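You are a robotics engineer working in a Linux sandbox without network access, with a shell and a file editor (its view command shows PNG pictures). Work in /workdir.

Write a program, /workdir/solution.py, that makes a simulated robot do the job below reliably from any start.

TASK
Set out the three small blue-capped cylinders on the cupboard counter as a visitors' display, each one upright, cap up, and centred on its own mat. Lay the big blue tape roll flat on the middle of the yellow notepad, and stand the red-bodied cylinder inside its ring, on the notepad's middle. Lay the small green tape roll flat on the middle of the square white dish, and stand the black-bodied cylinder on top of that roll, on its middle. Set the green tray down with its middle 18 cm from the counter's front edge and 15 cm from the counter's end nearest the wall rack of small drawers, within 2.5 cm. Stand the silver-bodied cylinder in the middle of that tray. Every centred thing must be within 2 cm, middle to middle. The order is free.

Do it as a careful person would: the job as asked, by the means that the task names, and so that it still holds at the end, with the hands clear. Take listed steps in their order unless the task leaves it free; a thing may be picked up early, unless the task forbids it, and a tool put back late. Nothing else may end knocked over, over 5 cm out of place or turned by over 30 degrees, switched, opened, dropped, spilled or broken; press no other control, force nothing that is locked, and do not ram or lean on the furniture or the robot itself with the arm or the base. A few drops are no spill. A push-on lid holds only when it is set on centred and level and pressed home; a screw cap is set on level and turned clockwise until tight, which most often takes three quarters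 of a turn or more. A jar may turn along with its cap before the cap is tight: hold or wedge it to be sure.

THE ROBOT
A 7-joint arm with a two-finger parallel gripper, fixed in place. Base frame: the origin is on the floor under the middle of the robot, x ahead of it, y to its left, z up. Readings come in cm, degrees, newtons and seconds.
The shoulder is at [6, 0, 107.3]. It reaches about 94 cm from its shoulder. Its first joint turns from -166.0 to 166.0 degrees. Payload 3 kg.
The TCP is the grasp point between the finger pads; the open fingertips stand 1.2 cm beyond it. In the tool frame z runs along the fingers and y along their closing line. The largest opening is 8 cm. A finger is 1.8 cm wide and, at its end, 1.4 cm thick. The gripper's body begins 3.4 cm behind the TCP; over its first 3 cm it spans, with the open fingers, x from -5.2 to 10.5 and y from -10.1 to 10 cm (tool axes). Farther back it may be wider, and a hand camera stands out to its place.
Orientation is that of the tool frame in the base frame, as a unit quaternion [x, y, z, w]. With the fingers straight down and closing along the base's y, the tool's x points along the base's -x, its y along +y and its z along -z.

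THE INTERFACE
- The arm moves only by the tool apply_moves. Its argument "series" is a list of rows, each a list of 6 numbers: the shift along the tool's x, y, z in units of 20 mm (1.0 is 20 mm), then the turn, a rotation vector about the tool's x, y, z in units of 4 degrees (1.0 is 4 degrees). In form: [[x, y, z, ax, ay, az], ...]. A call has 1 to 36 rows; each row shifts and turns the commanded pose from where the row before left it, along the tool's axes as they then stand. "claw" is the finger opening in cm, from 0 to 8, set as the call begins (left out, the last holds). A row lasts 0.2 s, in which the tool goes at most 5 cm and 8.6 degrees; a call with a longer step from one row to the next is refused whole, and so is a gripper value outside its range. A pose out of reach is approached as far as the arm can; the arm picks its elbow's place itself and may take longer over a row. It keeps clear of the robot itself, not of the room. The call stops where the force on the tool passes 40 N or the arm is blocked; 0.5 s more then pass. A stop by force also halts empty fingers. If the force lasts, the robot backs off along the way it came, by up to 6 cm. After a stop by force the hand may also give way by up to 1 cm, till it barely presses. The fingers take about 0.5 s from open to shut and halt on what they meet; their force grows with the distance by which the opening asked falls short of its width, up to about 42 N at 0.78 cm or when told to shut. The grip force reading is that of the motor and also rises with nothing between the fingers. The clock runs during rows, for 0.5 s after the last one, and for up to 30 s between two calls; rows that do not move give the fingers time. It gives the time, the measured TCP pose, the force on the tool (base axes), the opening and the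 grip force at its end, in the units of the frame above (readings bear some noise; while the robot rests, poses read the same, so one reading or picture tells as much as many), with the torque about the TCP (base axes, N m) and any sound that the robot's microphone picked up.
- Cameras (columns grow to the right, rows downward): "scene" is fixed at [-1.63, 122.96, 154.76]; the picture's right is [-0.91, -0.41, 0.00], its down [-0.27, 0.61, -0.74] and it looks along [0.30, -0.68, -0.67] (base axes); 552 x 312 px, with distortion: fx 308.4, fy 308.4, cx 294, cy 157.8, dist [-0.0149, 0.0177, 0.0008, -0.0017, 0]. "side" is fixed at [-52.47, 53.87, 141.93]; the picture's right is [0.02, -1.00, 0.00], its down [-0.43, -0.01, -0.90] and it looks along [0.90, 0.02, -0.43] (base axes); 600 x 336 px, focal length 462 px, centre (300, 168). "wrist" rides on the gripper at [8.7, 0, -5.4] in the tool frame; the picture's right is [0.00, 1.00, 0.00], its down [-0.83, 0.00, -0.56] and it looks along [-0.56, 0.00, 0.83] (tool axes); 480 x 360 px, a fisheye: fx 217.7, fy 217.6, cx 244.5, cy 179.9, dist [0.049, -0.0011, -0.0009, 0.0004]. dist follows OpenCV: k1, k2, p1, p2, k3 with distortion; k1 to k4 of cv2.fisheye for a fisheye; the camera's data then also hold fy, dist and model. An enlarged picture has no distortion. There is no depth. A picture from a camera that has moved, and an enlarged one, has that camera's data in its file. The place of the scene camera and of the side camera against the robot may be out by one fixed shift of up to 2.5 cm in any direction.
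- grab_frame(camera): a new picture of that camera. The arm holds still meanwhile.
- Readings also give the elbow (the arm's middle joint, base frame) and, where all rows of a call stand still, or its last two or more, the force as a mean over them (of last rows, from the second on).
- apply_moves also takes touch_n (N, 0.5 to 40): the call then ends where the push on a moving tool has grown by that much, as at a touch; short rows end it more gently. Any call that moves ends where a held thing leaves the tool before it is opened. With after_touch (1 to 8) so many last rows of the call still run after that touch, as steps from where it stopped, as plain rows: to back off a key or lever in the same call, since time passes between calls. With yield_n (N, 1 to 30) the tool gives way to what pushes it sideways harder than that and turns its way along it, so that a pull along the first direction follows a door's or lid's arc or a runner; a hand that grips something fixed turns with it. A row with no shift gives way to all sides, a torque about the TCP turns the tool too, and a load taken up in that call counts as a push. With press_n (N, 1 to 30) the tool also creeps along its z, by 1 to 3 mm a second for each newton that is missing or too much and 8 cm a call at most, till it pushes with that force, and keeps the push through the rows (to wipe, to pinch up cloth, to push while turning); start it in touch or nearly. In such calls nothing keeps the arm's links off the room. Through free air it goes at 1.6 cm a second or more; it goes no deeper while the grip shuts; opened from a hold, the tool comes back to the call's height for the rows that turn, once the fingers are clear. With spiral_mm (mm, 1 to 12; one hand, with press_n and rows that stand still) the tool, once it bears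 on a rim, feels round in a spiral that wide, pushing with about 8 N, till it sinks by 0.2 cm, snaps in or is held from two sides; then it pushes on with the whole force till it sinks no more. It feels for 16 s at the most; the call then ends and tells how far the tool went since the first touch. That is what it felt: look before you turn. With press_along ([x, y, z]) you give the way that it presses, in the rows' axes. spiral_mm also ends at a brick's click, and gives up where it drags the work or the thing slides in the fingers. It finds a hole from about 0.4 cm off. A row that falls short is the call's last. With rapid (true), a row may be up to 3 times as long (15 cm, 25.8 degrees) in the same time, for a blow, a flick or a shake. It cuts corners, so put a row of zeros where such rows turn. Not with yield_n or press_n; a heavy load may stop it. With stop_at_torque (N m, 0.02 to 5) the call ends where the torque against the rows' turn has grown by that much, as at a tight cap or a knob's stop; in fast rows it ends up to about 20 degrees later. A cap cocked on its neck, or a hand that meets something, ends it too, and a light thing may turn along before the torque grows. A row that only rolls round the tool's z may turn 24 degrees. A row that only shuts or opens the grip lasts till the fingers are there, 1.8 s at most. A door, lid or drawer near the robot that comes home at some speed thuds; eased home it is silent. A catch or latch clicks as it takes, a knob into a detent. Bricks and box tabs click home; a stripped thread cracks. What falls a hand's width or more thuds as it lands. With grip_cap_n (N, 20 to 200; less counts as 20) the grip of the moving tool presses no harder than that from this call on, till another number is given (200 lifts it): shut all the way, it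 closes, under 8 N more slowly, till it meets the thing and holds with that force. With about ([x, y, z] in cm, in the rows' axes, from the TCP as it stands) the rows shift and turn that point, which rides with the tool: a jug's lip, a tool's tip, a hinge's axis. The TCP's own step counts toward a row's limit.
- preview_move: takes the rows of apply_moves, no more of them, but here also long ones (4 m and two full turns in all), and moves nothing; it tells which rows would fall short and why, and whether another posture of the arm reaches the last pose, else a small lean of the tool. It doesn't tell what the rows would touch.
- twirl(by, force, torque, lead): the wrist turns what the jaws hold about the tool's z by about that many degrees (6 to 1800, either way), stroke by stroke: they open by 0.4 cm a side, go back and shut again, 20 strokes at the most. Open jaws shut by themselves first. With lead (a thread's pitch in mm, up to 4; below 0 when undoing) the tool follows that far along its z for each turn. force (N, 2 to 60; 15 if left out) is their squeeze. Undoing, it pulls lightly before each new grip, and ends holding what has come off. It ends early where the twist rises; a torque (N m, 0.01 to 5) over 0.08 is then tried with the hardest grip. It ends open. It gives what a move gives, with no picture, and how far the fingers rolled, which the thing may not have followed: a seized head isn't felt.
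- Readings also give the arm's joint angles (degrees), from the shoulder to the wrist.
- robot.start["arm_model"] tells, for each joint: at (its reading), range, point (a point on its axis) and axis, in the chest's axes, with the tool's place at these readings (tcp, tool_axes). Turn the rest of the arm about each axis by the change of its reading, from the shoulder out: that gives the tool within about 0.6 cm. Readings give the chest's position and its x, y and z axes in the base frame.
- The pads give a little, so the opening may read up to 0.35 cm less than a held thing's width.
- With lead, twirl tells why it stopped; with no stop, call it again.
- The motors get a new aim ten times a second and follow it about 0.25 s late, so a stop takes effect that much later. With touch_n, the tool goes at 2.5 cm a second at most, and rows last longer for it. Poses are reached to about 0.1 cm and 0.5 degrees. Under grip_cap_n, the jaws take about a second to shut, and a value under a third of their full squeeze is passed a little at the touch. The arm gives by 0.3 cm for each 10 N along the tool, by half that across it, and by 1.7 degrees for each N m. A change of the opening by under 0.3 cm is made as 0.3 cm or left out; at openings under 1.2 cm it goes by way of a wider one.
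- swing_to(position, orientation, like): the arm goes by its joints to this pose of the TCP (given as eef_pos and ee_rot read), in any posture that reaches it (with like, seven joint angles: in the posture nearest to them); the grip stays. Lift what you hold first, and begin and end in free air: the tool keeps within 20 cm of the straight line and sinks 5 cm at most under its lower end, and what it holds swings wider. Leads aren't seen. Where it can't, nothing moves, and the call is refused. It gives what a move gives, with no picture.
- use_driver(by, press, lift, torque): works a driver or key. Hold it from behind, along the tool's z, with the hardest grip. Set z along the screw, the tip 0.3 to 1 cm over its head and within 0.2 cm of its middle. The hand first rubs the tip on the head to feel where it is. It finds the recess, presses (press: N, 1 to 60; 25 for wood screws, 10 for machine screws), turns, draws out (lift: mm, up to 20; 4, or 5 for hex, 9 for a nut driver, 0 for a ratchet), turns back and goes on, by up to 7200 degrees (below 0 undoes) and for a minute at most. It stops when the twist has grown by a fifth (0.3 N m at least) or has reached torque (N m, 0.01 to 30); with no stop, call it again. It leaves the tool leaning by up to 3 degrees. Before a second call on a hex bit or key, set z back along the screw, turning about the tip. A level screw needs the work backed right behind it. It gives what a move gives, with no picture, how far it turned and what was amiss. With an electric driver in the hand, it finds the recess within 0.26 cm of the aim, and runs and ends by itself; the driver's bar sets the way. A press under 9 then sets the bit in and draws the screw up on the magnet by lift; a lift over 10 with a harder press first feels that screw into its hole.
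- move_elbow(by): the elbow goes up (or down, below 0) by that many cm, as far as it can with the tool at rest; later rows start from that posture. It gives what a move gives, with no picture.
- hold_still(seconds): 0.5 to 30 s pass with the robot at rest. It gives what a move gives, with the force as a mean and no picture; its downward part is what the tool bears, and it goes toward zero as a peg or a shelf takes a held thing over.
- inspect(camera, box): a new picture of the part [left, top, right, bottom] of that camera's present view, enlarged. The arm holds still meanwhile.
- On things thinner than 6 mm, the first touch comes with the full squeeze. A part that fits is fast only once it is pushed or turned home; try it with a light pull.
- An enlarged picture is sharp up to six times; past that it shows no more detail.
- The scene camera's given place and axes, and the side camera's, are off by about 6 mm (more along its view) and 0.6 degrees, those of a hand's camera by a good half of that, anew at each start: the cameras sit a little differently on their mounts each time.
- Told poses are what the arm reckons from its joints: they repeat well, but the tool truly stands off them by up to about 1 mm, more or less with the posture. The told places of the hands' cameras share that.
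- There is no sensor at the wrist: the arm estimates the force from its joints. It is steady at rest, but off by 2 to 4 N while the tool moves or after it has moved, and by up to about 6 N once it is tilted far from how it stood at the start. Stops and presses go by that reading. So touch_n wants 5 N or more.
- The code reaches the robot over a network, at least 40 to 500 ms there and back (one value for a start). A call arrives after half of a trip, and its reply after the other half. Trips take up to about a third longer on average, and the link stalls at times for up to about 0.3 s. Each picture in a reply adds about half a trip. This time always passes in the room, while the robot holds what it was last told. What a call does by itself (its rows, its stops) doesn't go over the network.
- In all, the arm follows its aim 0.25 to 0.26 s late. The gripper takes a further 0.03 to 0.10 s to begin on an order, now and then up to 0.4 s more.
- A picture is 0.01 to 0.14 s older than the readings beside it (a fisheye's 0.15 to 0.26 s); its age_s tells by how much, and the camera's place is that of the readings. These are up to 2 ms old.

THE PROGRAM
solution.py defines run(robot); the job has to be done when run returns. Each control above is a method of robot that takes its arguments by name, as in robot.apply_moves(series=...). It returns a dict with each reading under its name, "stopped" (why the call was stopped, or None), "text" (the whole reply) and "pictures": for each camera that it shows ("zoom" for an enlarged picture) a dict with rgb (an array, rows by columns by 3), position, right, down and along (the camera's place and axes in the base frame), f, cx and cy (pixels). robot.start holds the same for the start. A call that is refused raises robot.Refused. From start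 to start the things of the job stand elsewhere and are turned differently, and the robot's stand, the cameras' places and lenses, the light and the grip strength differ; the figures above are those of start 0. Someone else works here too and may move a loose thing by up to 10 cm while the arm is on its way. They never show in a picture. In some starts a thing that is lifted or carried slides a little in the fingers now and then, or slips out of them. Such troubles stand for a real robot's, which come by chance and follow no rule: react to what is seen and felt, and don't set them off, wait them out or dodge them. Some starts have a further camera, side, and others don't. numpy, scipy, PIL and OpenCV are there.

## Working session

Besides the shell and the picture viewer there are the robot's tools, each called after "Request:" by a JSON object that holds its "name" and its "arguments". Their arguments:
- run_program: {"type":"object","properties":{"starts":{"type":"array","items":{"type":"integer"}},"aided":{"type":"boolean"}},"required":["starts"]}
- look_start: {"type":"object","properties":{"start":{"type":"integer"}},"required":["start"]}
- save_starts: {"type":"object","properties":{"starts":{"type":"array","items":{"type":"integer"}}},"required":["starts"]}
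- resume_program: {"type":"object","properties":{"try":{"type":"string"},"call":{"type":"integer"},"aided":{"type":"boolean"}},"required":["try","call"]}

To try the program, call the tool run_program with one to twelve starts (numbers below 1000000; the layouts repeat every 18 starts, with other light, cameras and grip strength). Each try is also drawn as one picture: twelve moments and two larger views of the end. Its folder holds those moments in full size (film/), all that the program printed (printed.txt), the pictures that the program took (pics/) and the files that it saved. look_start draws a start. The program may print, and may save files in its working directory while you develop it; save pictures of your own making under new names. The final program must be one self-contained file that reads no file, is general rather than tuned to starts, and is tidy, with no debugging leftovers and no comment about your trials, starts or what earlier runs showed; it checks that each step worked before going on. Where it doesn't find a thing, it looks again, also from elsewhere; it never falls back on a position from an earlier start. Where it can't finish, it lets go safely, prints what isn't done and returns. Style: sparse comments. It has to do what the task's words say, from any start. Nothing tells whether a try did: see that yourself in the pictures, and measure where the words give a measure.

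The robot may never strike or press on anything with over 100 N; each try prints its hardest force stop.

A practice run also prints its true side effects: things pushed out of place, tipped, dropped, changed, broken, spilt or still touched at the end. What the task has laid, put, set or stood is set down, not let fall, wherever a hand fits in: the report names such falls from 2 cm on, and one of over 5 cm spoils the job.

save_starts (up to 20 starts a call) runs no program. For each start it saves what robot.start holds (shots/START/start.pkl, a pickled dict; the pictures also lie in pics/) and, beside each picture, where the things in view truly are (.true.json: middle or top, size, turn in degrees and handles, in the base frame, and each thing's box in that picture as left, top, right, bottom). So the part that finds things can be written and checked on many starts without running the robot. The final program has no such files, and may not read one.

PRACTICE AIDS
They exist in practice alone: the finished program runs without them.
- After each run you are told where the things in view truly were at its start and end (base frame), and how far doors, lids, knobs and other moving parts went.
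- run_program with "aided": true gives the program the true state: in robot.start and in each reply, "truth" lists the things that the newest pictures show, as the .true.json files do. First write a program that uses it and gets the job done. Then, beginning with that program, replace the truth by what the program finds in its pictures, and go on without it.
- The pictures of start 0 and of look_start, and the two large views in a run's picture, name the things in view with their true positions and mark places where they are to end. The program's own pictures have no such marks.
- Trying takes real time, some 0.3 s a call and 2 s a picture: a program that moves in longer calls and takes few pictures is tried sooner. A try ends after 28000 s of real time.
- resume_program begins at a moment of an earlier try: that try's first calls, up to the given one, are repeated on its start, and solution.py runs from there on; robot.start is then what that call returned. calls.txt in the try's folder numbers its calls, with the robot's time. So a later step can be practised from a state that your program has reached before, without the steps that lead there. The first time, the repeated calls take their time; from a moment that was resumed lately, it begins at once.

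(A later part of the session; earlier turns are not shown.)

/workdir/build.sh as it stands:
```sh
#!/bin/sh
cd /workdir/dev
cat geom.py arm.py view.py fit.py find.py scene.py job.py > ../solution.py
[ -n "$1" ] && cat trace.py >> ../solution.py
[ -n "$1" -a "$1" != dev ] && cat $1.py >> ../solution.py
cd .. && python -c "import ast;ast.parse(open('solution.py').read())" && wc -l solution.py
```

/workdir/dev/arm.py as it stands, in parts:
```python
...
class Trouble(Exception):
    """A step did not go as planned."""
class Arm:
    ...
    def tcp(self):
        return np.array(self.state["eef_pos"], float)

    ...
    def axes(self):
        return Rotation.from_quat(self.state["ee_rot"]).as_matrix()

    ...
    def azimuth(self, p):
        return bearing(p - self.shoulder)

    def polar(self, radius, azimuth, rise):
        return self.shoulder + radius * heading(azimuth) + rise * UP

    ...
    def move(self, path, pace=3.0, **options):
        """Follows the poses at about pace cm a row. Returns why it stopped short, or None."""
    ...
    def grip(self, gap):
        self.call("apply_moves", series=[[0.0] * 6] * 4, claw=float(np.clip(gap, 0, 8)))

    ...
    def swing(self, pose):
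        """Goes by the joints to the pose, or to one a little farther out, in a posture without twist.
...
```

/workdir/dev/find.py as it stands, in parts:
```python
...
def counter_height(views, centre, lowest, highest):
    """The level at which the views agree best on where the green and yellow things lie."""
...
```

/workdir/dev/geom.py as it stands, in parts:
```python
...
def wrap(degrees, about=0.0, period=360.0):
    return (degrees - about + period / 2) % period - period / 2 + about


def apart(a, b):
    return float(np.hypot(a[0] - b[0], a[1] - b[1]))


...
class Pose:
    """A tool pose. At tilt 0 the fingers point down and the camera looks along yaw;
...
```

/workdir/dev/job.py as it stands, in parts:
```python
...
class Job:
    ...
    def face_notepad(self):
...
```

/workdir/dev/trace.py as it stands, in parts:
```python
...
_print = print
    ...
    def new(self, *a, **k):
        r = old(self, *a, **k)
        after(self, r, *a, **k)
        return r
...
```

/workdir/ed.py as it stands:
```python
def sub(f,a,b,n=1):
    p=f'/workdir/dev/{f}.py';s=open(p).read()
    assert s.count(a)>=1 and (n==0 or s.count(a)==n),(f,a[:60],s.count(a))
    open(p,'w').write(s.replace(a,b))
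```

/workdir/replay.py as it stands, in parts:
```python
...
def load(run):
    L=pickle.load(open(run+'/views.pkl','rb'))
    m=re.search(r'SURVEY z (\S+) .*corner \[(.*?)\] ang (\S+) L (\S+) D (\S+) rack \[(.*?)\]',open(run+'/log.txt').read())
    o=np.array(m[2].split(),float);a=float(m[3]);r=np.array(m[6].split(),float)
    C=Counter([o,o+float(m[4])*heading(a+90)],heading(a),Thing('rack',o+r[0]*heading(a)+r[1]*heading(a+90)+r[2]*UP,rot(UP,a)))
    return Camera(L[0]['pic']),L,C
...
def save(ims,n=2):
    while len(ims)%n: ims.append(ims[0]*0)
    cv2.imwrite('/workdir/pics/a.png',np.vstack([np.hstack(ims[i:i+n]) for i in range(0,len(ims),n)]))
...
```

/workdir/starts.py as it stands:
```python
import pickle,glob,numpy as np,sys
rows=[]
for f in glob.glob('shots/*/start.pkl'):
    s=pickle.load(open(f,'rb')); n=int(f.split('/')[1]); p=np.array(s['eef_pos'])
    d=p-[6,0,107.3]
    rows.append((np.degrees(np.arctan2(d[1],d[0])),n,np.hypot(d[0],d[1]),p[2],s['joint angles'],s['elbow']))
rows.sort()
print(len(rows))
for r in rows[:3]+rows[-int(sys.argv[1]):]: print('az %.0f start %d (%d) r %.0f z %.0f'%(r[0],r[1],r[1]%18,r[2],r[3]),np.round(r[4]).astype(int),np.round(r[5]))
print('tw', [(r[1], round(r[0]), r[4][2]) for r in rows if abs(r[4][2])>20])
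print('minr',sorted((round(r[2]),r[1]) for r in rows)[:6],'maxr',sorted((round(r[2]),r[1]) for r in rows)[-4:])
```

View /workdir/pics/a.png

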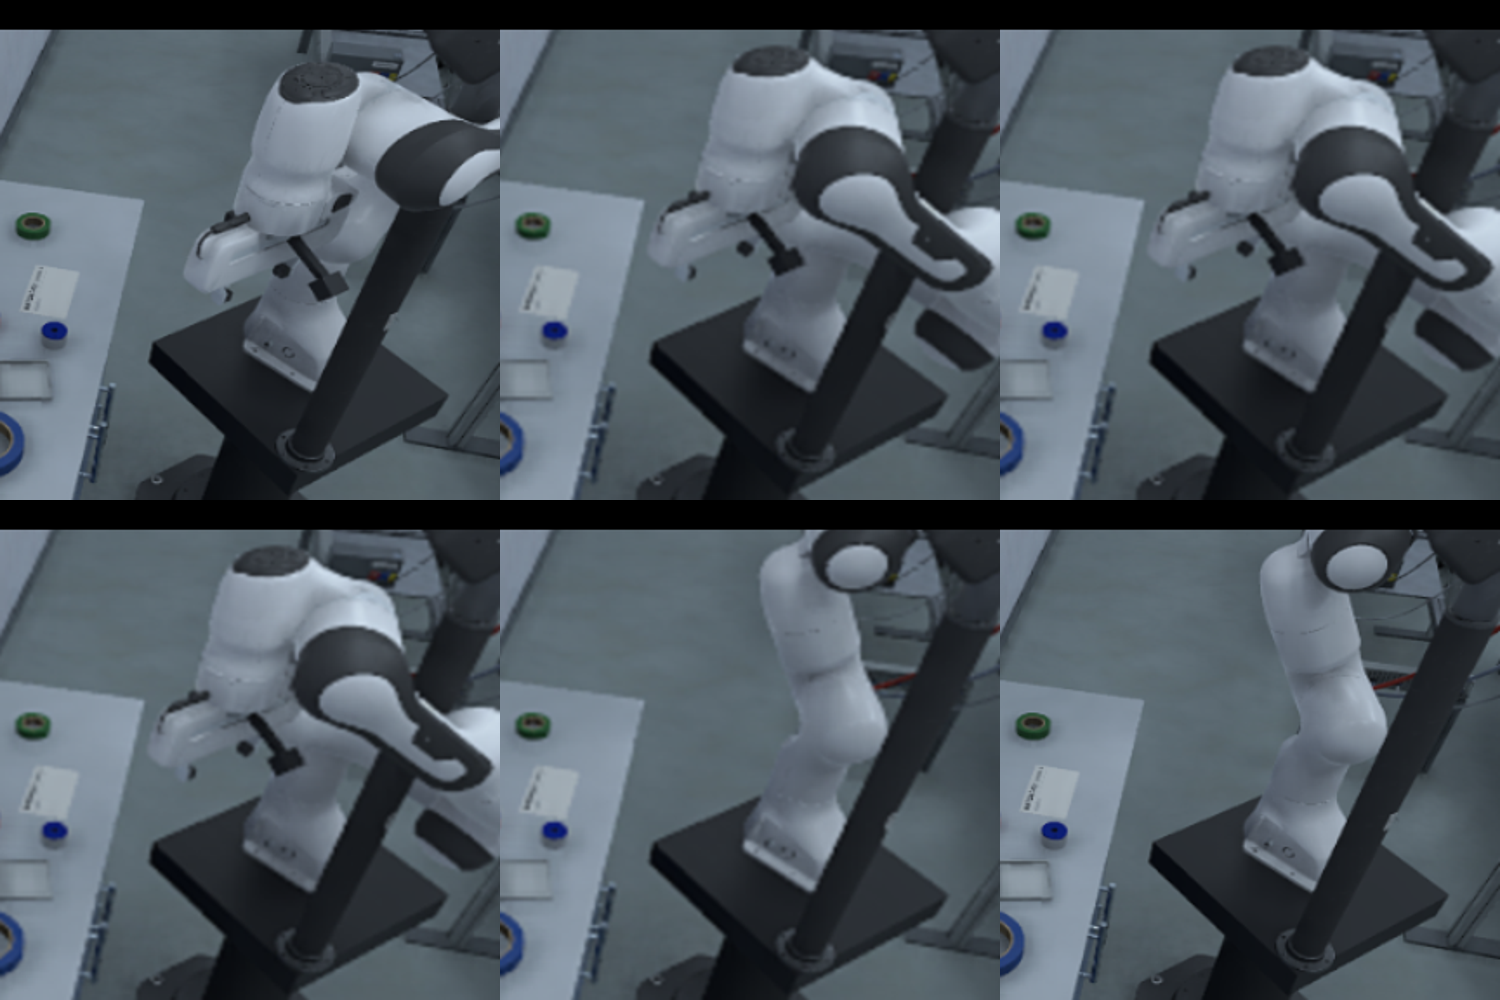

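```bash
cd /workdir && cat > t_post.py <<'EOF'
import json,pickle,numpy as np,cv2
from PIL import Image
from scipy.spatial.transform import Rotation
def proj(j,P):
    d=np.atleast_2d(P)-j['position']; z=d@j['along']
    return np.c_[j['cx']+j['f']*(d@j['right'])/z, j['cy']+j['f']*(d@j['down'])/z]
W=Image.new('RGB',(1500,1290))
L=[(3003,'scene'),(416,'side'),(416,'scene'),(401,'scene'),(401,'side'),(411,'scene')]
for i,(n,c) in enumerate(L):
    j=json.load(open(f'shots/{n}/pics/000_{c}.json')); im=np.array(Image.open(f'shots/{n}/pics/000_{c}.png').convert('RGB'))
    im=cv2.resize(im,None,fx=1.25,fy=1.25)
    for z in range(75,175,10):
        u=proj(j,[-15,15,z])[0]*1.25; cv2.circle(im,tuple(int(x) for x in u),2,(255,0,0),-1)
    s=pickle.load(open(f'shots/{n}/start.pkl','rb'))
    for p in s['arm_model']['point']:
        u=proj(j,np.array(p)+[0,0,107.3])[0]*1.25; cv2.circle(im,tuple(int(x) for x in u),3,(0,255,0),-1)
    W.paste(Image.fromarray(im),((i%2)*750,(i//2)*430))
W.save('pics/a.png')
EOF
python t_post.py
```

```text
(no output)
```

View /workdir/pics/a.png

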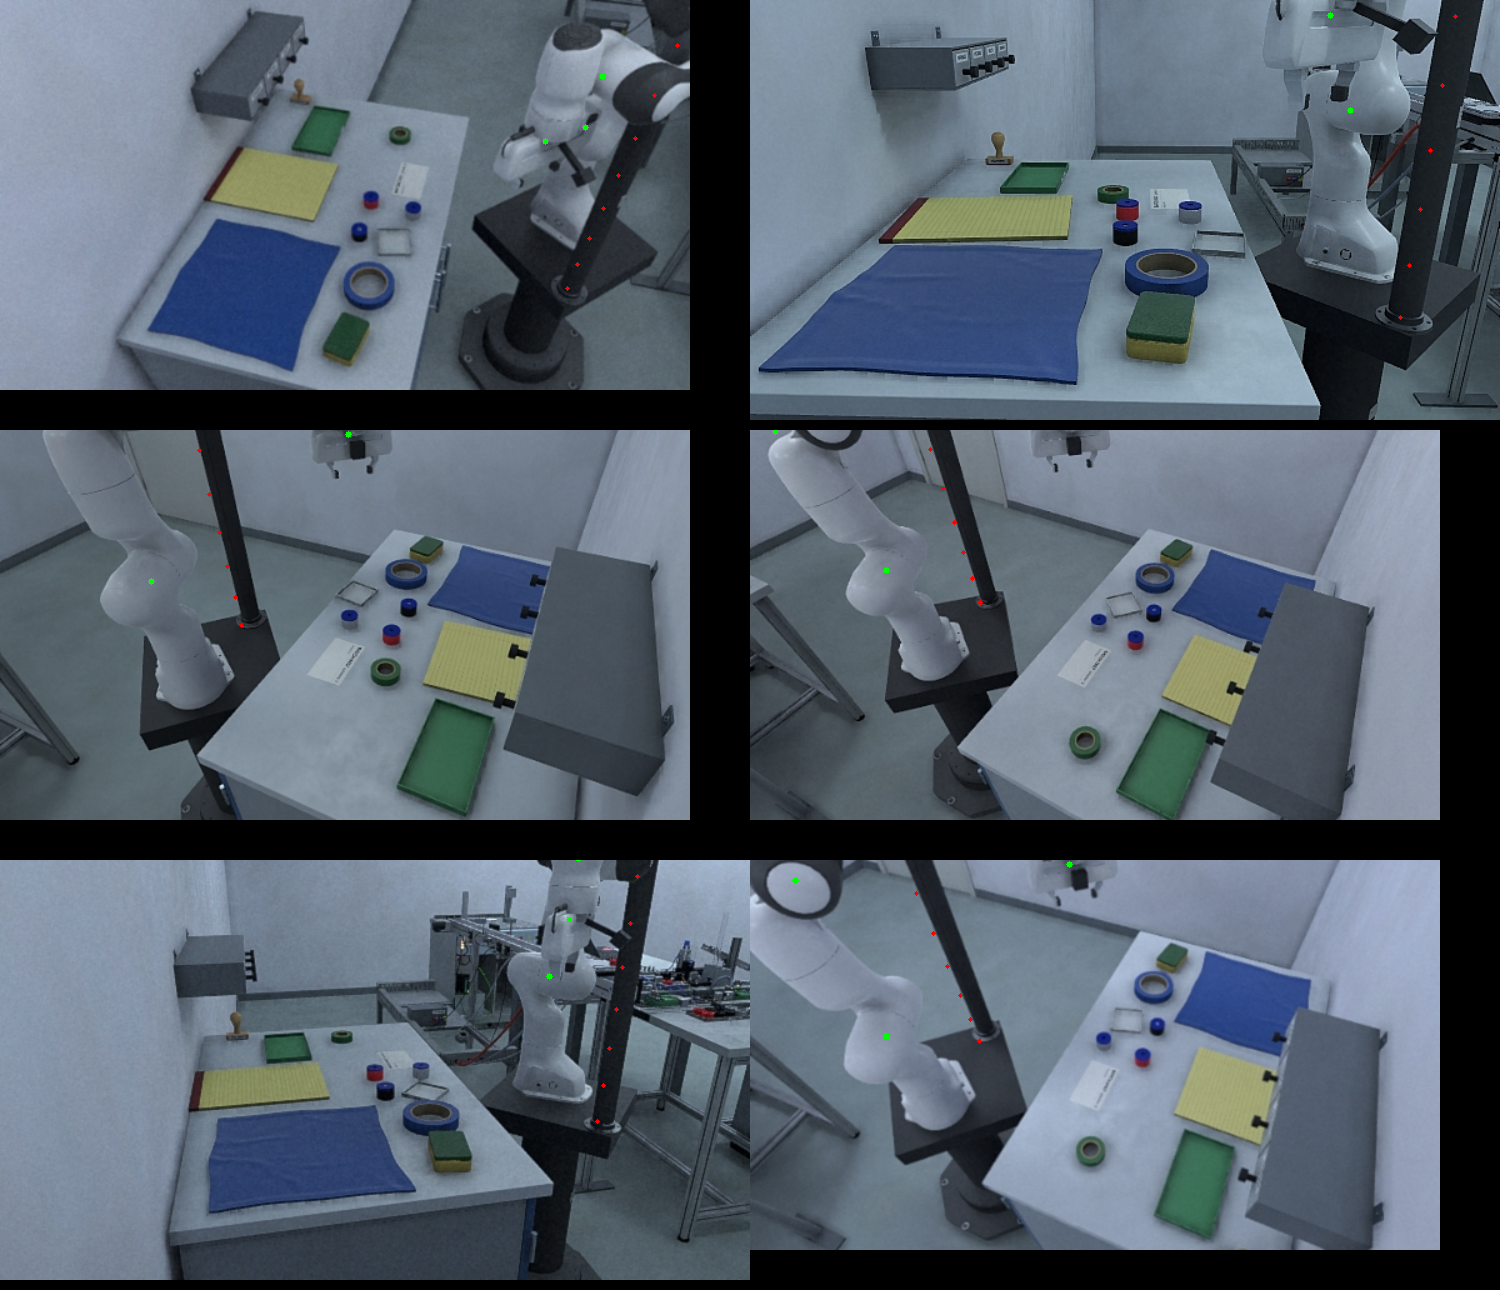

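Request:
{"name": "save_starts", "arguments": {"starts": [1815,1833,1851,1869,1887,1905,1923,1941,1959,1977,1995,2013,2031,2049,2067,2085,2103,2121,2139,2157]}}

```text
shots/1815: start.pkl, pics/000_scene.true.json, pics/000_wrist.true.json, pics/000_side.true.json
shots/1833: start.pkl, pics/000_scene.true.json, pics/000_wrist.true.json, pics/000_side.true.json
shots/1851: start.pkl, pics/000_scene.true.json, pics/000_wrist.true.json, pics/000_side.true.json
shots/1869: start.pkl, pics/000_scene.true.json, pics/000_wrist.true.json, pics/000_side.true.json
shots/1887: start.pkl, pics/000_scene.true.json, pics/000_wrist.true.json, pics/000_side.true.json
shots/1905: start.pkl, pics/000_scene.true.json, pics/000_wrist.true.json, pics/000_side.true.json
shots/1923: start.pkl, pics/000_scene.true.json, pics/000_wrist.true.json, pics/000_side.true.json
shots/1941: start.pkl, pics/000_scene.true.json, pics/000_wrist.true.json, pics/000_side.true.json
shots/1959: start.pkl, pics/000_scene.true.json, pics/000_wrist.true.json, pics/000_side.true.json
shots/1977: start.pkl, pics/000_scene.true.json, pics/000_wrist.true.json, pics/000_side.true.json
shots/1995: start.pkl, pics/000_scene.true.json, pics/000_wrist.true.json, pics/000_side.true.json
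shots/2013: start.pkl, pics/000_scene.true.json, pics/000_wrist.true.json, pics/000_side.true.json
shots/2031: start.pkl, pics/000_scene.true.json, pics/000_wrist.true.json, pics/000_side.true.json
shots/2049: start.pkl, pics/000_scene.true.json, pics/000_wrist.true.json, pics/000_side.true.json
shots/2067: start.pkl, pics/000_scene.true.json, pics/000_wrist.true.json, pics/000_side.true.json
shots/2085: start.pkl, pics/000_scene.true.json, pics/000_wrist.true.json, pics/000_side.true.json
shots/2103: start.pkl, pics/000_scene.true.json, pics/000_wrist.true.json, pics/000_side.true.json
shots/2121: start.pkl, pics/000_scene.true.json, pics/000_wrist.true.json, pics/000_side.true.json
shots/2139: start.pkl, pics/000_scene.true.json, pics/000_wrist.true.json, pics/000_side.true.json
shots/2157: start.pkl, pics/000_scene.true.json, pics/000_wrist.true.json, pics/000_side.true.json
```

Request:
{"name": "save_starts", "arguments": {"starts": [1810,1828,1846,1864,1882,1900,1918,1936,1954,1972,1802,1820,1838,1856,1874,1801,1819,1837,1855,1873]}}

```text
shots/1810: start.pkl, pics/000_scene.true.json, pics/000_wrist.true.json, pics/000_side.true.json
shots/1828: start.pkl, pics/000_scene.true.json, pics/000_wrist.true.json, pics/000_side.true.json
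shots/1846: start.pkl, pics/000_scene.true.json, pics/000_wrist.true.json, pics/000_side.true.json
shots/1864: start.pkl, pics/000_scene.true.json, pics/000_wrist.true.json, pics/000_side.true.json
shots/1882: start.pkl, pics/000_scene.true.json, pics/000_wrist.true.json, pics/000_side.true.json
shots/1900: start.pkl, pics/000_scene.true.json, pics/000_wrist.true.json, pics/000_side.true.json
shots/1918: start.pkl, pics/000_scene.true.json, pics/000_wrist.true.json, pics/000_side.true.json
shots/1936: start.pkl, pics/000_scene.true.json, pics/000_wrist.true.json, pics/000_side.true.json
shots/1954: start.pkl, pics/000_scene.true.json, pics/000_wrist.true.json, pics/000_side.true.json
shots/1972: start.pkl, pics/000_scene.true.json, pics/000_wrist.true.json, pics/000_side.true.json
shots/1802: start.pkl, pics/000_scene.true.json, pics/000_wrist.true.json, pics/000_side.true.json
shots/1820: start.pkl, pics/000_scene.true.json, pics/000_wrist.true.json, pics/000_side.true.json
shots/1838: start.pkl, pics/000_scene.true.json, pics/000_wrist.true.json, pics/000_side.true.json
shots/1856: start.pkl, pics/000_scene.true.json, pics/000_wrist.true.json, pics/000_side.true.json
shots/1874: start.pkl, pics/000_scene.true.json, pics/000_wrist.true.json, pics/000_side.true.json
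shots/1801: start.pkl, pics/000_scene.true.json, pics/000_wrist.true.json, pics/000_side.true.json
shots/1819: start.pkl, pics/000_scene.true.json, pics/000_wrist.true.json, pics/000_side.true.json
shots/1837: start.pkl, pics/000_scene.true.json, pics/000_wrist.true.json, pics/000_side.true.json
shots/1855: start.pkl, pics/000_scene.true.json, pics/000_wrist.true.json, pics/000_side.true.json
shots/1873: start.pkl, pics/000_scene.true.json, pics/000_wrist.true.json, pics/000_side.true.json
```

```bash
cd /workdir && python starts.py 22 | grep -v "^tw"; for f in $(grep -c swing runs/02[1-6]*/log.txt | grep ":6" | cut -d: -f1); do echo $f; grep -v "^    [fs]" $f | head -16 | grep -v "look" | cut -c1-120 | head -4; done
```

```text
98
az -23 start 402 (6) r 44 z 119 [-21 -21  -1 123   0  78 -22] [  2.   1. 140.]
az -14 start 412 (16) r 35 z 115 [-10 -38  -3 142  -2  75 -12] [ -7.   2. 137.]
az -12 start 405 (9) r 41 z 119 [ -8 -28  -3 129  -2  79 -10] [ -1.   0. 139.]
az 86 start 2103 (15) r 51 z 117 [ 69 -10  15 116   3  74  83] [  5.   3. 140.]
az 86 start 206 (8) r 42 z 119 [ 69 -26  14 127   6  79  80] [  2.  -6. 139.]
az 86 start 1936 (10) r 53 z 115 [ 79  -6   7 113   1  72  85] [  6.   5. 140.]
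az 86 start 2157 (15) r 41 z 120 [ 69 -27  14 127   6  80  80] [  1.  -6. 139.]
az 87 start 1869 (15) r 50 z 115 [ 65 -11  20 118   4  72  84] [  4.   3. 140.]
az 88 start 10 (10) r 54 z 112 [ 80  -3   8 116   0  68  88] [  6.   6. 139.]
az 89 start 217 (1) r 44 z 111 [ 67 -23  19 135   8  67  82] [  2.  -3. 139.]
az 91 start 15 (15) r 40 z 118 [ 65 -31  21 131  11  78  81] [ -1.  -7. 138.]
az 96 start 1 (1) r 41 z 112 [ 64 -29  28 138  14  69  84] [ -1.  -6. 138.]
az 97 start 110 (2) r 38 z 114 [ 63 -37  28 139  17  75  81] [ -4. -10. 137.]
az 98 start 1972 (10) r 52 z 119 [ 24 -20  64 110  18  80  83] [ -4.   4. 138.]
az 99 start 200 (2) r 42 z 120 [ 56 -31  34 125  17  82  84] [ -4.  -6. 138.]
az 101 start 213 (15) r 49 z 111 [ 32 -25  62 124  23  70  83] [ -6.   1. 138.]
az 105 start 11 (11) r 50 z 111 [ 44 -20  56 124  18  69  91] [ -3.   0. 139.]
az 107 start 411 (15) r 50 z 118 [ 72 -14  32 115   7  77 101] [  2.   1. 140.]
az 108 start 415 (1) r 46 z 117 [ 76 -21  27 124  10  75  99] [  1.  -3. 139.]
az 108 start 406 (10) r 50 z 114 [ 75 -12  30 120   7  71 103] [  2.   1. 140.]
az 108 start 401 (5) r 50 z 119 [ 72 -13  32 113   7  78 103] [  2.   1. 140.]
az 112 start 416 (2) r 53 z 115 [ 65  -8  44 113   6  73 107] [  1.   4. 139.]
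az 112 start 1851 (15) r 45 z 112 [ 97 -19  14 132   5  67 108] [  4.  -3. 140.]
az 112 start 1995 (15) r 50 z 120 [ 90 -11  20 112   4  79 109] [  3.   2. 140.]
az 116 start 3003 (15) r 41 z 121 [ 50 -46  46 124  31  92  86] [-11. -10. 133.]
minr [(32, 4), (33, 201), (34, 205), (35, 0), (35, 16), (35, 409)] maxr [(53, 1936), (54, 10), (54, 1846), (54, 2031)]
runs/024_start325/log.txt
       apply 4 {'claw': 8.0} [  0.53  40.45 118.97] yaw 0 tilt -0 gap 8.02 J [ 54 -34  34 128  18  82  80] F [0.0, 0.0, 
       apply 20 {} [  1.39  33.71 130.19] yaw 98 tilt -5 gap 8.02 J [159 -52 -32 120 -28 103  32] F [-0.9, 0.8, -0.6]  
       swing 0 {} [ 34.68  16.35 131.27] yaw 30 tilt -6 gap 8.02 J [ 29 -41   0 122   0  93  -1] F [-1.6, 0.5, -0.4]  
       apply 18 {} [  6.17  33.1  131.18] yaw 89 tilt -6 gap 8.02 J [124 -45 -19 121 -16  96  18] F [-1.2, -0.6, -0.7]  
runs/024_start326/log.txt
       apply 4 {'claw': 8.0} [ 43.09  33.47 119.48] yaw 0 tilt -0 gap 8.0 J [ 41 -11   1 113   0  78  42] F [0.0, 0.1, -
       swing 0 {} [ 31.22  22.79 130.29] yaw 42 tilt -5 gap 8.0 J [ 41 -39   1 122   1  92  -1] F [0.5, 0.4, 0.4]  
       swing 0 {} [ 33.58  18.13 131.27] yaw 33 tilt -6 gap 8.0 J [ 32 -41   0 122   1  93   0] F [-0.4, 0.4, 0.3]  
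       apply 18 {} [  4.15  32.95 131.24] yaw 93 tilt -6 gap 8.0 J [144 -49 -26 120 -23 100  26] F [1.0, 0.8, 0.0]  
runs/025_start335/log.txt
       apply 4 {'claw': 8.0} [ -0.13  48.53 117.47] yaw 0 tilt -0 gap 8.0 J [ 64 -15  30 118   8  76  91] F [0.0, 0.0, 0
       apply 20 {} [  1.74  33.68 130.28] yaw 97 tilt -5 gap 8.0 J [137 -45 -23 121 -18  96  20] F [-2.1, -0.3, 0.0]  
       swing 0 {} [ 34.9   15.84 131.32] yaw 29 tilt -6 gap 8.0 J [ 28 -41   0 122   0  94   0] F [-2.5, 0.8, 1.3]  
       swing 0 {} [  6.82  41.   131.31] yaw 89 tilt -6 gap 8.0 J [ 86 -28   2 112   1  90  -1] F [-0.9, 0.6, 0.4]  
runs/026_start10010/log.txt
       apply 4 {'claw': 8.0} [ 27.53  48.76 113.35] yaw 0 tilt -0 gap 7.99 J [ 66  -5   0 115   0  70  66] F [0.0, 0.1, 
       swing 0 {} [ 19.71  31.06 130.33] yaw 66 tilt -5 gap 7.99 J [ 64 -39   1 122   1  92  -1] F [1.1, -0.9, 0.0]  
       swing 0 {} [ 33.6   18.03 131.32] yaw 33 tilt -6 gap 7.99 J [ 32 -41   0 122   0  93   0] F [0.5, -2.5, 0.0]  
       apply 18 {} [  4.07  32.95 131.31] yaw 93 tilt -6 gap 7.99 J [143 -49 -26 120 -23 100  26] F [0.8, -1.6, 1.6]  
```

```bash
cd /workdir && cat > dev/probe.py <<'EOF'

def run(robot):
    job = Job(robot); arm = job.arm
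    def st(tag): _print(tag, arm.tcp.round(), np.round(arm.state["joint angles"]).astype(int), arm.state["stopped"])
    az = arm.azimuth(arm.tcp)
    def lookout(a): return Pose(arm.polar(34, a, 23), a, -5)
    pose = lookout(60)
    turn = Rotation.from_matrix(arm.axes.T @ pose.R).as_rotvec(degrees=True)
    r = robot.preview_move(series=[[*((pose.p - arm.tcp) @ arm.axes / 2), *(turn / 4)]])
    _print(repr(r["would fall short"])[:100])
    if arm.swing(pose):
        return st("direct")
    for a in np.arange(az + 50, 60 + 360 + 25, 50):
        st("%.0f %s" % (wrap(a), arm.swing(lookout(wrap(a)))))
EOF
./build.sh probe
```

```text
1758 solution.py
```

Request:
{"name": "run_program", "arguments": {"starts": [3003,1851,416,1972], "aided": true}}

```text
start 3003: the program ran to its end; ended at 31 s after 22 calls; force stops 0; side effects: none; picture: runs/032_start3003/film.png
truly, at the start (base frame, cm): masking tape middle [0.7, 65.8, 90.7], turned -135.0 degrees; notepad middle [42.4, 70.7, 89.9], turned -45.0 degrees; finished large-bore cylinder middle [22.6, 52.3, 90.7], turned -135.0 degrees; insulating tape middle [40.9, 32.0, 90.4], turned 102.0 degrees; weighing dish top [8.9, 54.0, 89.8], turned 150.0 degrees; finished small-bore cylinder middle [14.8, 60.1, 90.7], turned -135.0 degrees; finished goods tray middle [54.9, 49.9, 90.2], turned -45.0 degrees; cupboard counter top [21.2, 56.6, 89.5], turned -135.0 degrees; finished large-bore cylinder middle [14.1, 45.3, 90.7], turned -135.0 degrees; finished goods tray top [54.9, 49.9, 89.8], turned -45.0 degrees; cylinder cap middle [14.1, 45.3, 92.0], turned -135.0 degrees; weighing dish middle [8.9, 54.0, 90.0], turned 150.0 degrees
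truly, at the end (base frame, cm): masking tape middle [0.7, 65.8, 90.7], turned -135.0 degrees; notepad middle [42.4, 70.7, 89.9], turned -45.0 degrees; finished large-bore cylinder middle [22.6, 52.3, 90.7], turned -135.0 degrees; insulating tape middle [40.9, 32.0, 90.4], turned 102.0 degrees; weighing dish top [8.9, 54.0, 89.8], turned 150.0 degrees; finished small-bore cylinder middle [14.8, 60.1, 90.7], turned -135.0 degrees; finished goods tray middle [54.9, 49.9, 90.2], turned -45.0 degrees; cupboard counter top [21.2, 56.6, 89.5], turned -135.0 degrees; finished large-bore cylinder middle [14.1, 45.3, 90.7], turned -135.0 degrees; finished goods tray top [54.9, 49.9, 89.8], turned -45.0 degrees; batch card middle [24.7, 38.9, 89.7], its own corners [[17.6, 40.7, 89.5], [26.5, 31.7, 89.5], [31.9, 37.1, 89.5], [22.9, 46.1, 89.5]], 100% lying open; cylinder cap middle [14.1, 45.3, 92.0], turned -135.0 degrees
"row 1 (row 1: the arm would meet the robot's body; short by 31.0 cm and 51.0 degrees; another postu
166 True [-31.   9. 130.] [159 -33   4 117   3  90  -3] None
-144 False [-31.   9. 130.] [159 -33   4 117   3  90  -3] None
-94 False [-31.   9. 130.] [159 -33   4 117   3  90  -3] None
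-44 True [ 30. -24. 130.] [-43 -39  -1 122  -1  93   1] None
6 True [ 40.   3. 130.] [  5 -39   0 122   0  92   0] None
56 True [ 25.  28. 130.] [ 54 -39   1 122   1  93  -1] None

start 1851: the program crashed; ended at 0 s after 1 calls; force stops 0; side effects: none; picture: runs/032_start1851/film.png
truly, at the start (base frame, cm): masking tape middle [0.7, 65.8, 90.7], turned -135.0 degrees; notepad middle [42.4, 70.7, 89.9], turned -45.0 degrees; finished large-bore cylinder middle [22.6, 52.3, 90.7], turned -135.0 degrees; insulating tape middle [40.9, 32.0, 90.4], turned 102.0 degrees; weighing dish top [8.9, 54.0, 89.8], turned 150.0 degrees; finished small-bore cylinder middle [14.8, 60.1, 90.7], turned -135.0 degrees; finished goods tray middle [54.9, 49.9, 90.2], turned -45.0 degrees; cupboard counter top [21.2, 56.6, 89.5], turned -135.0 degrees; finished large-bore cylinder middle [14.1, 45.3, 90.7], turned -135.0 degrees; finished goods tray top [54.9, 49.9, 89.8], turned -45.0 degrees; cylinder cap middle [14.1, 45.3, 92.0], turned -135.0 degrees; weighing dish middle [8.9, 54.0, 90.0], turned 150.0 degrees; cylinder cap middle [14.8, 60.1, 92.0], turned -135.0 degrees; cylinder cap middle [22.6, 52.3, 92.0], turned -135.0 degrees; sponge middle [-8.5, 76.4, 91.1]; batch card middle [24.7, 38.9, 89.7], its own corners [[17.6, 40.7, 89.5], [26.5, 31.7, 89.5], [31.9, 37.1, 89.5], [22.9, 46.1, 89.5]], 100% lying open
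truly, at the end (base frame, cm): masking tape middle [0.7, 65.8, 90.7], turned -135.0 degrees; notepad middle [42.4, 70.7, 89.9], turned -45.0 degrees; finished large-bore cylinder middle [22.6, 52.3, 90.7], turned -135.0 degrees; insulating tape middle [40.9, 32.0, 90.4], turned 102.0 degrees; weighing dish top [8.9, 54.0, 89.8], turned 150.0 degrees; finished small-bore cylinder middle [14.8, 60.1, 90.7], turned -135.0 degrees; finished goods tray middle [54.9, 49.9, 90.2], turned -45.0 degrees; cupboard counter top [21.2, 56.6, 89.5], turned -135.0 degrees; finished large-bore cylinder middle [14.1, 45.3, 90.7], turned -135.0 degrees; finished goods tray top [54.9, 49.9, 89.8], turned -45.0 degrees; cylinder cap middle [14.1, 45.3, 92.0], turned -135.0 degrees; weighing dish middle [8.9, 54.0, 90.0], turned 150.0 degrees; cylinder cap middle [14.8, 60.1, 92.0], turned -135.0 degrees; cylinder cap middle [22.6, 52.3, 92.0], turned -135.0 degrees; sponge middle [-8.5, 76.4, 91.1]; batch card middle [24.7, 38.9, 89.7], its own corners [[17.6, 40.7, 89.5], [26.5, 31.7, 89.5], [31.9, 37.1, 89.5], [22.9, 46.1, 89.5]], 100% lying open
Traceback (most recent call last):
  File "solution.py", line 1754, in run
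    _print(repr(r["would fall short"])[:100])
                ~^^^^^^^^^^^^^^^^^^^^
KeyError: 'would fall short'

start 416: the program crashed; ended at 0 s after 1 calls; force stops 0; side effects: none; picture: runs/032_start416/film.png
truly, at the start (base frame, cm): masking tape middle [0.7, 58.7, 90.7], turned -135.0 degrees; notepad middle [39.2, 64.0, 89.9], turned -40.0 degrees; finished large-bore cylinder middle [22.6, 45.3, 90.7], turned -135.0 degrees; insulating tape middle [32.4, 39.9, 90.4], turned -132.0 degrees; weighing dish top [3.4, 43.7, 89.8], turned 126.0 degrees; finished small-bore cylinder middle [14.8, 53.0, 90.7], turned -135.0 degrees; finished goods tray middle [53.6, 43.1, 90.2], turned -45.0 degrees; cupboard counter top [21.2, 49.5, 89.5], turned -135.0 degrees; finished large-bore cylinder middle [14.1, 38.2, 90.7], turned -135.0 degrees; finished goods tray top [53.6, 43.1, 89.8], turned -45.0 degrees; weighing dish middle [3.4, 43.7, 90.0], turned 126.0 degrees; sponge middle [-8.5, 69.3, 91.1]; cylinder cap middle [14.8, 53.0, 92.0], turned -135.0 degrees; cylinder cap middle [14.1, 38.2, 92.0], turned -135.0 degrees; cylinder cap middle [22.6, 45.3, 92.0], turned -135.0 degrees
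truly, at the end (base frame, cm): masking tape middle [0.7, 58.7, 90.7], turned -135.0 degrees; notepad middle [39.2, 64.0, 89.9], turned -40.0 degrees; finished large-bore cylinder middle [22.6, 45.3, 90.7], turned -135.0 degrees; insulating tape middle [32.4, 39.9, 90.4], turned -132.0 degrees; weighing dish top [3.4, 43.7, 89.8], turned 126.0 degrees; finished small-bore cylinder middle [14.8, 53.0, 90.7], turned -135.0 degrees; finished goods tray middle [53.6, 43.1, 90.2], turned -45.0 degrees; cupboard counter top [21.2, 49.5, 89.5], turned -135.0 degrees; finished large-bore cylinder middle [14.1, 38.2, 90.7], turned -135.0 degrees; finished goods tray top [53.6, 43.1, 89.8], turned -45.0 degrees; weighing dish middle [3.4, 43.7, 90.0], turned 126.0 degrees; sponge middle [-8.5, 69.3, 91.1]; cylinder cap middle [14.8, 53.0, 92.0], turned -135.0 degrees; cylinder cap middle [14.1, 38.2, 92.0], turned -135.0 degrees; cylinder cap middle [22.6, 45.3, 92.0], turned -135.0 degrees
Traceback (most recent call last):
  File "solution.py", line 1754, in run
    _print(repr(r["would fall short"])[:100])
                ~^^^^^^^^^^^^^^^^^^^^
KeyError: 'would fall short'

start 1972: the program crashed; ended at 0 s after 1 calls; force stops 0; side effects: none; picture: runs/032_start1972/film.png
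truly, at the start (base frame, cm): masking tape middle [7.8, 65.8, 90.7], turned -135.0 degrees; notepad middle [49.5, 70.7, 89.9], turned -45.0 degrees; finished large-bore cylinder middle [29.7, 52.3, 90.7], turned -135.0 degrees; insulating tape middle [37.7, 47.3, 90.4], turned 53.0 degrees; weighing dish top [12.3, 49.6, 89.8], turned -169.0 degrees; finished small-bore cylinder middle [21.9, 60.1, 90.7], turned -135.0 degrees; finished goods tray middle [63.0, 49.4, 90.2], turned -45.0 degrees; cupboard counter top [28.3, 56.6, 89.5], turned -135.0 degrees; finished large-bore cylinder middle [21.2, 45.3, 90.7], turned -135.0 degrees; finished goods tray top [63.0, 49.4, 89.8], turned -45.0 degrees; weighing dish middle [12.3, 49.6, 90.0], turned -169.0 degrees; cylinder cap middle [21.2, 45.3, 92.0], turned -135.0 degrees; cylinder cap middle [21.9, 60.1, 92.0], turned -135.0 degrees; sponge middle [-1.4, 76.4, 91.1]; cylinder cap middle [29.7, 52.3, 92.0], turned -135.0 degrees
truly, at the end (base frame, cm): masking tape middle [7.8, 65.8, 90.7], turned -135.0 degrees; notepad middle [49.5, 70.7, 89.9], turned -45.0 degrees; finished large-bore cylinder middle [29.7, 52.3, 90.7], turned -135.0 degrees; insulating tape middle [37.7, 47.3, 90.4], turned 53.0 degrees; weighing dish top [12.3, 49.6, 89.8], turned -169.0 degrees; finished small-bore cylinder middle [21.9, 60.1, 90.7], turned -135.0 degrees; finished goods tray middle [63.0, 49.4, 90.2], turned -45.0 degrees; cupboard counter top [28.3, 56.6, 89.5], turned -135.0 degrees; finished large-bore cylinder middle [21.2, 45.3, 90.7], turned -135.0 degrees; finished goods tray top [63.0, 49.4, 89.8], turned -45.0 degrees; weighing dish middle [12.3, 49.6, 90.0], turned -169.0 degrees; cylinder cap middle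 [21.2, 45.3, 92.0], turned -135.0 degrees; cylinder cap middle [21.9, 60.1, 92.0], turned -135.0 degrees; sponge middle [-1.4, 76.4, 91.1]; cylinder cap middle [29.7, 52.3, 92.0], turned -135.0 degrees
Traceback (most recent call last):
  File "solution.py", line 1754, in run
    _print(repr(r["would fall short"])[:100])
                ~^^^^^^^^^^^^^^^^^^^^
KeyError: 'would fall short'
```

```bash
cd /workdir && cat > /tmp/e.py <<'EOF'
from ed import sub
sub('arm', '''            return not stopped
        return False
''', '''            return not stopped
        return False

    def can_go_straight(self, pose):
        turn = Rotation.from_matrix(self.axes.T @ pose.R).as_rotvec(degrees=True)
        row = np.r_[(pose.p - self.tcp) @ self.axes / 2, turn / 4]
        return "would fall short" not in self.robot.preview_move(series=[row.tolist()])

    def come_forward(self):
        """Brings a hand that is far round to one side to the front; round the back if the arm is
        hooked on a post of its own stand."""
        def raised(azimuth):
            return Pose(self.polar(34, azimuth, 23), wrap(azimuth))

        start = self.azimuth(self.tcp)
        way = np.sign(start)
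        front = raised(50 * way)
        if abs(start) < 75 or self.swing(front) or self.can_go_straight(front) and not self.move([front]):
            return
        for azimuth in np.arange(start + 50 * way, 410 * way, 50 * way):
            self.swing(raised(azimuth))
''')
sub('job', '''        arm.grip(8)
        view, pad = self.face_notepad()
''', '''        arm.grip(8)
        arm.come_forward()
        view, pad = self.face_notepad()
''')
sub('job', '''        scene.z = counter_height(''', '''        if apart(views[1].eye, views[2].eye) < 12:
            raise Trouble("the counter could not be seen from two sides")
        scene.z = counter_height(''')
EOF
python /tmp/e.py && ./build.sh dev
```

```text
1766 solution.py
```

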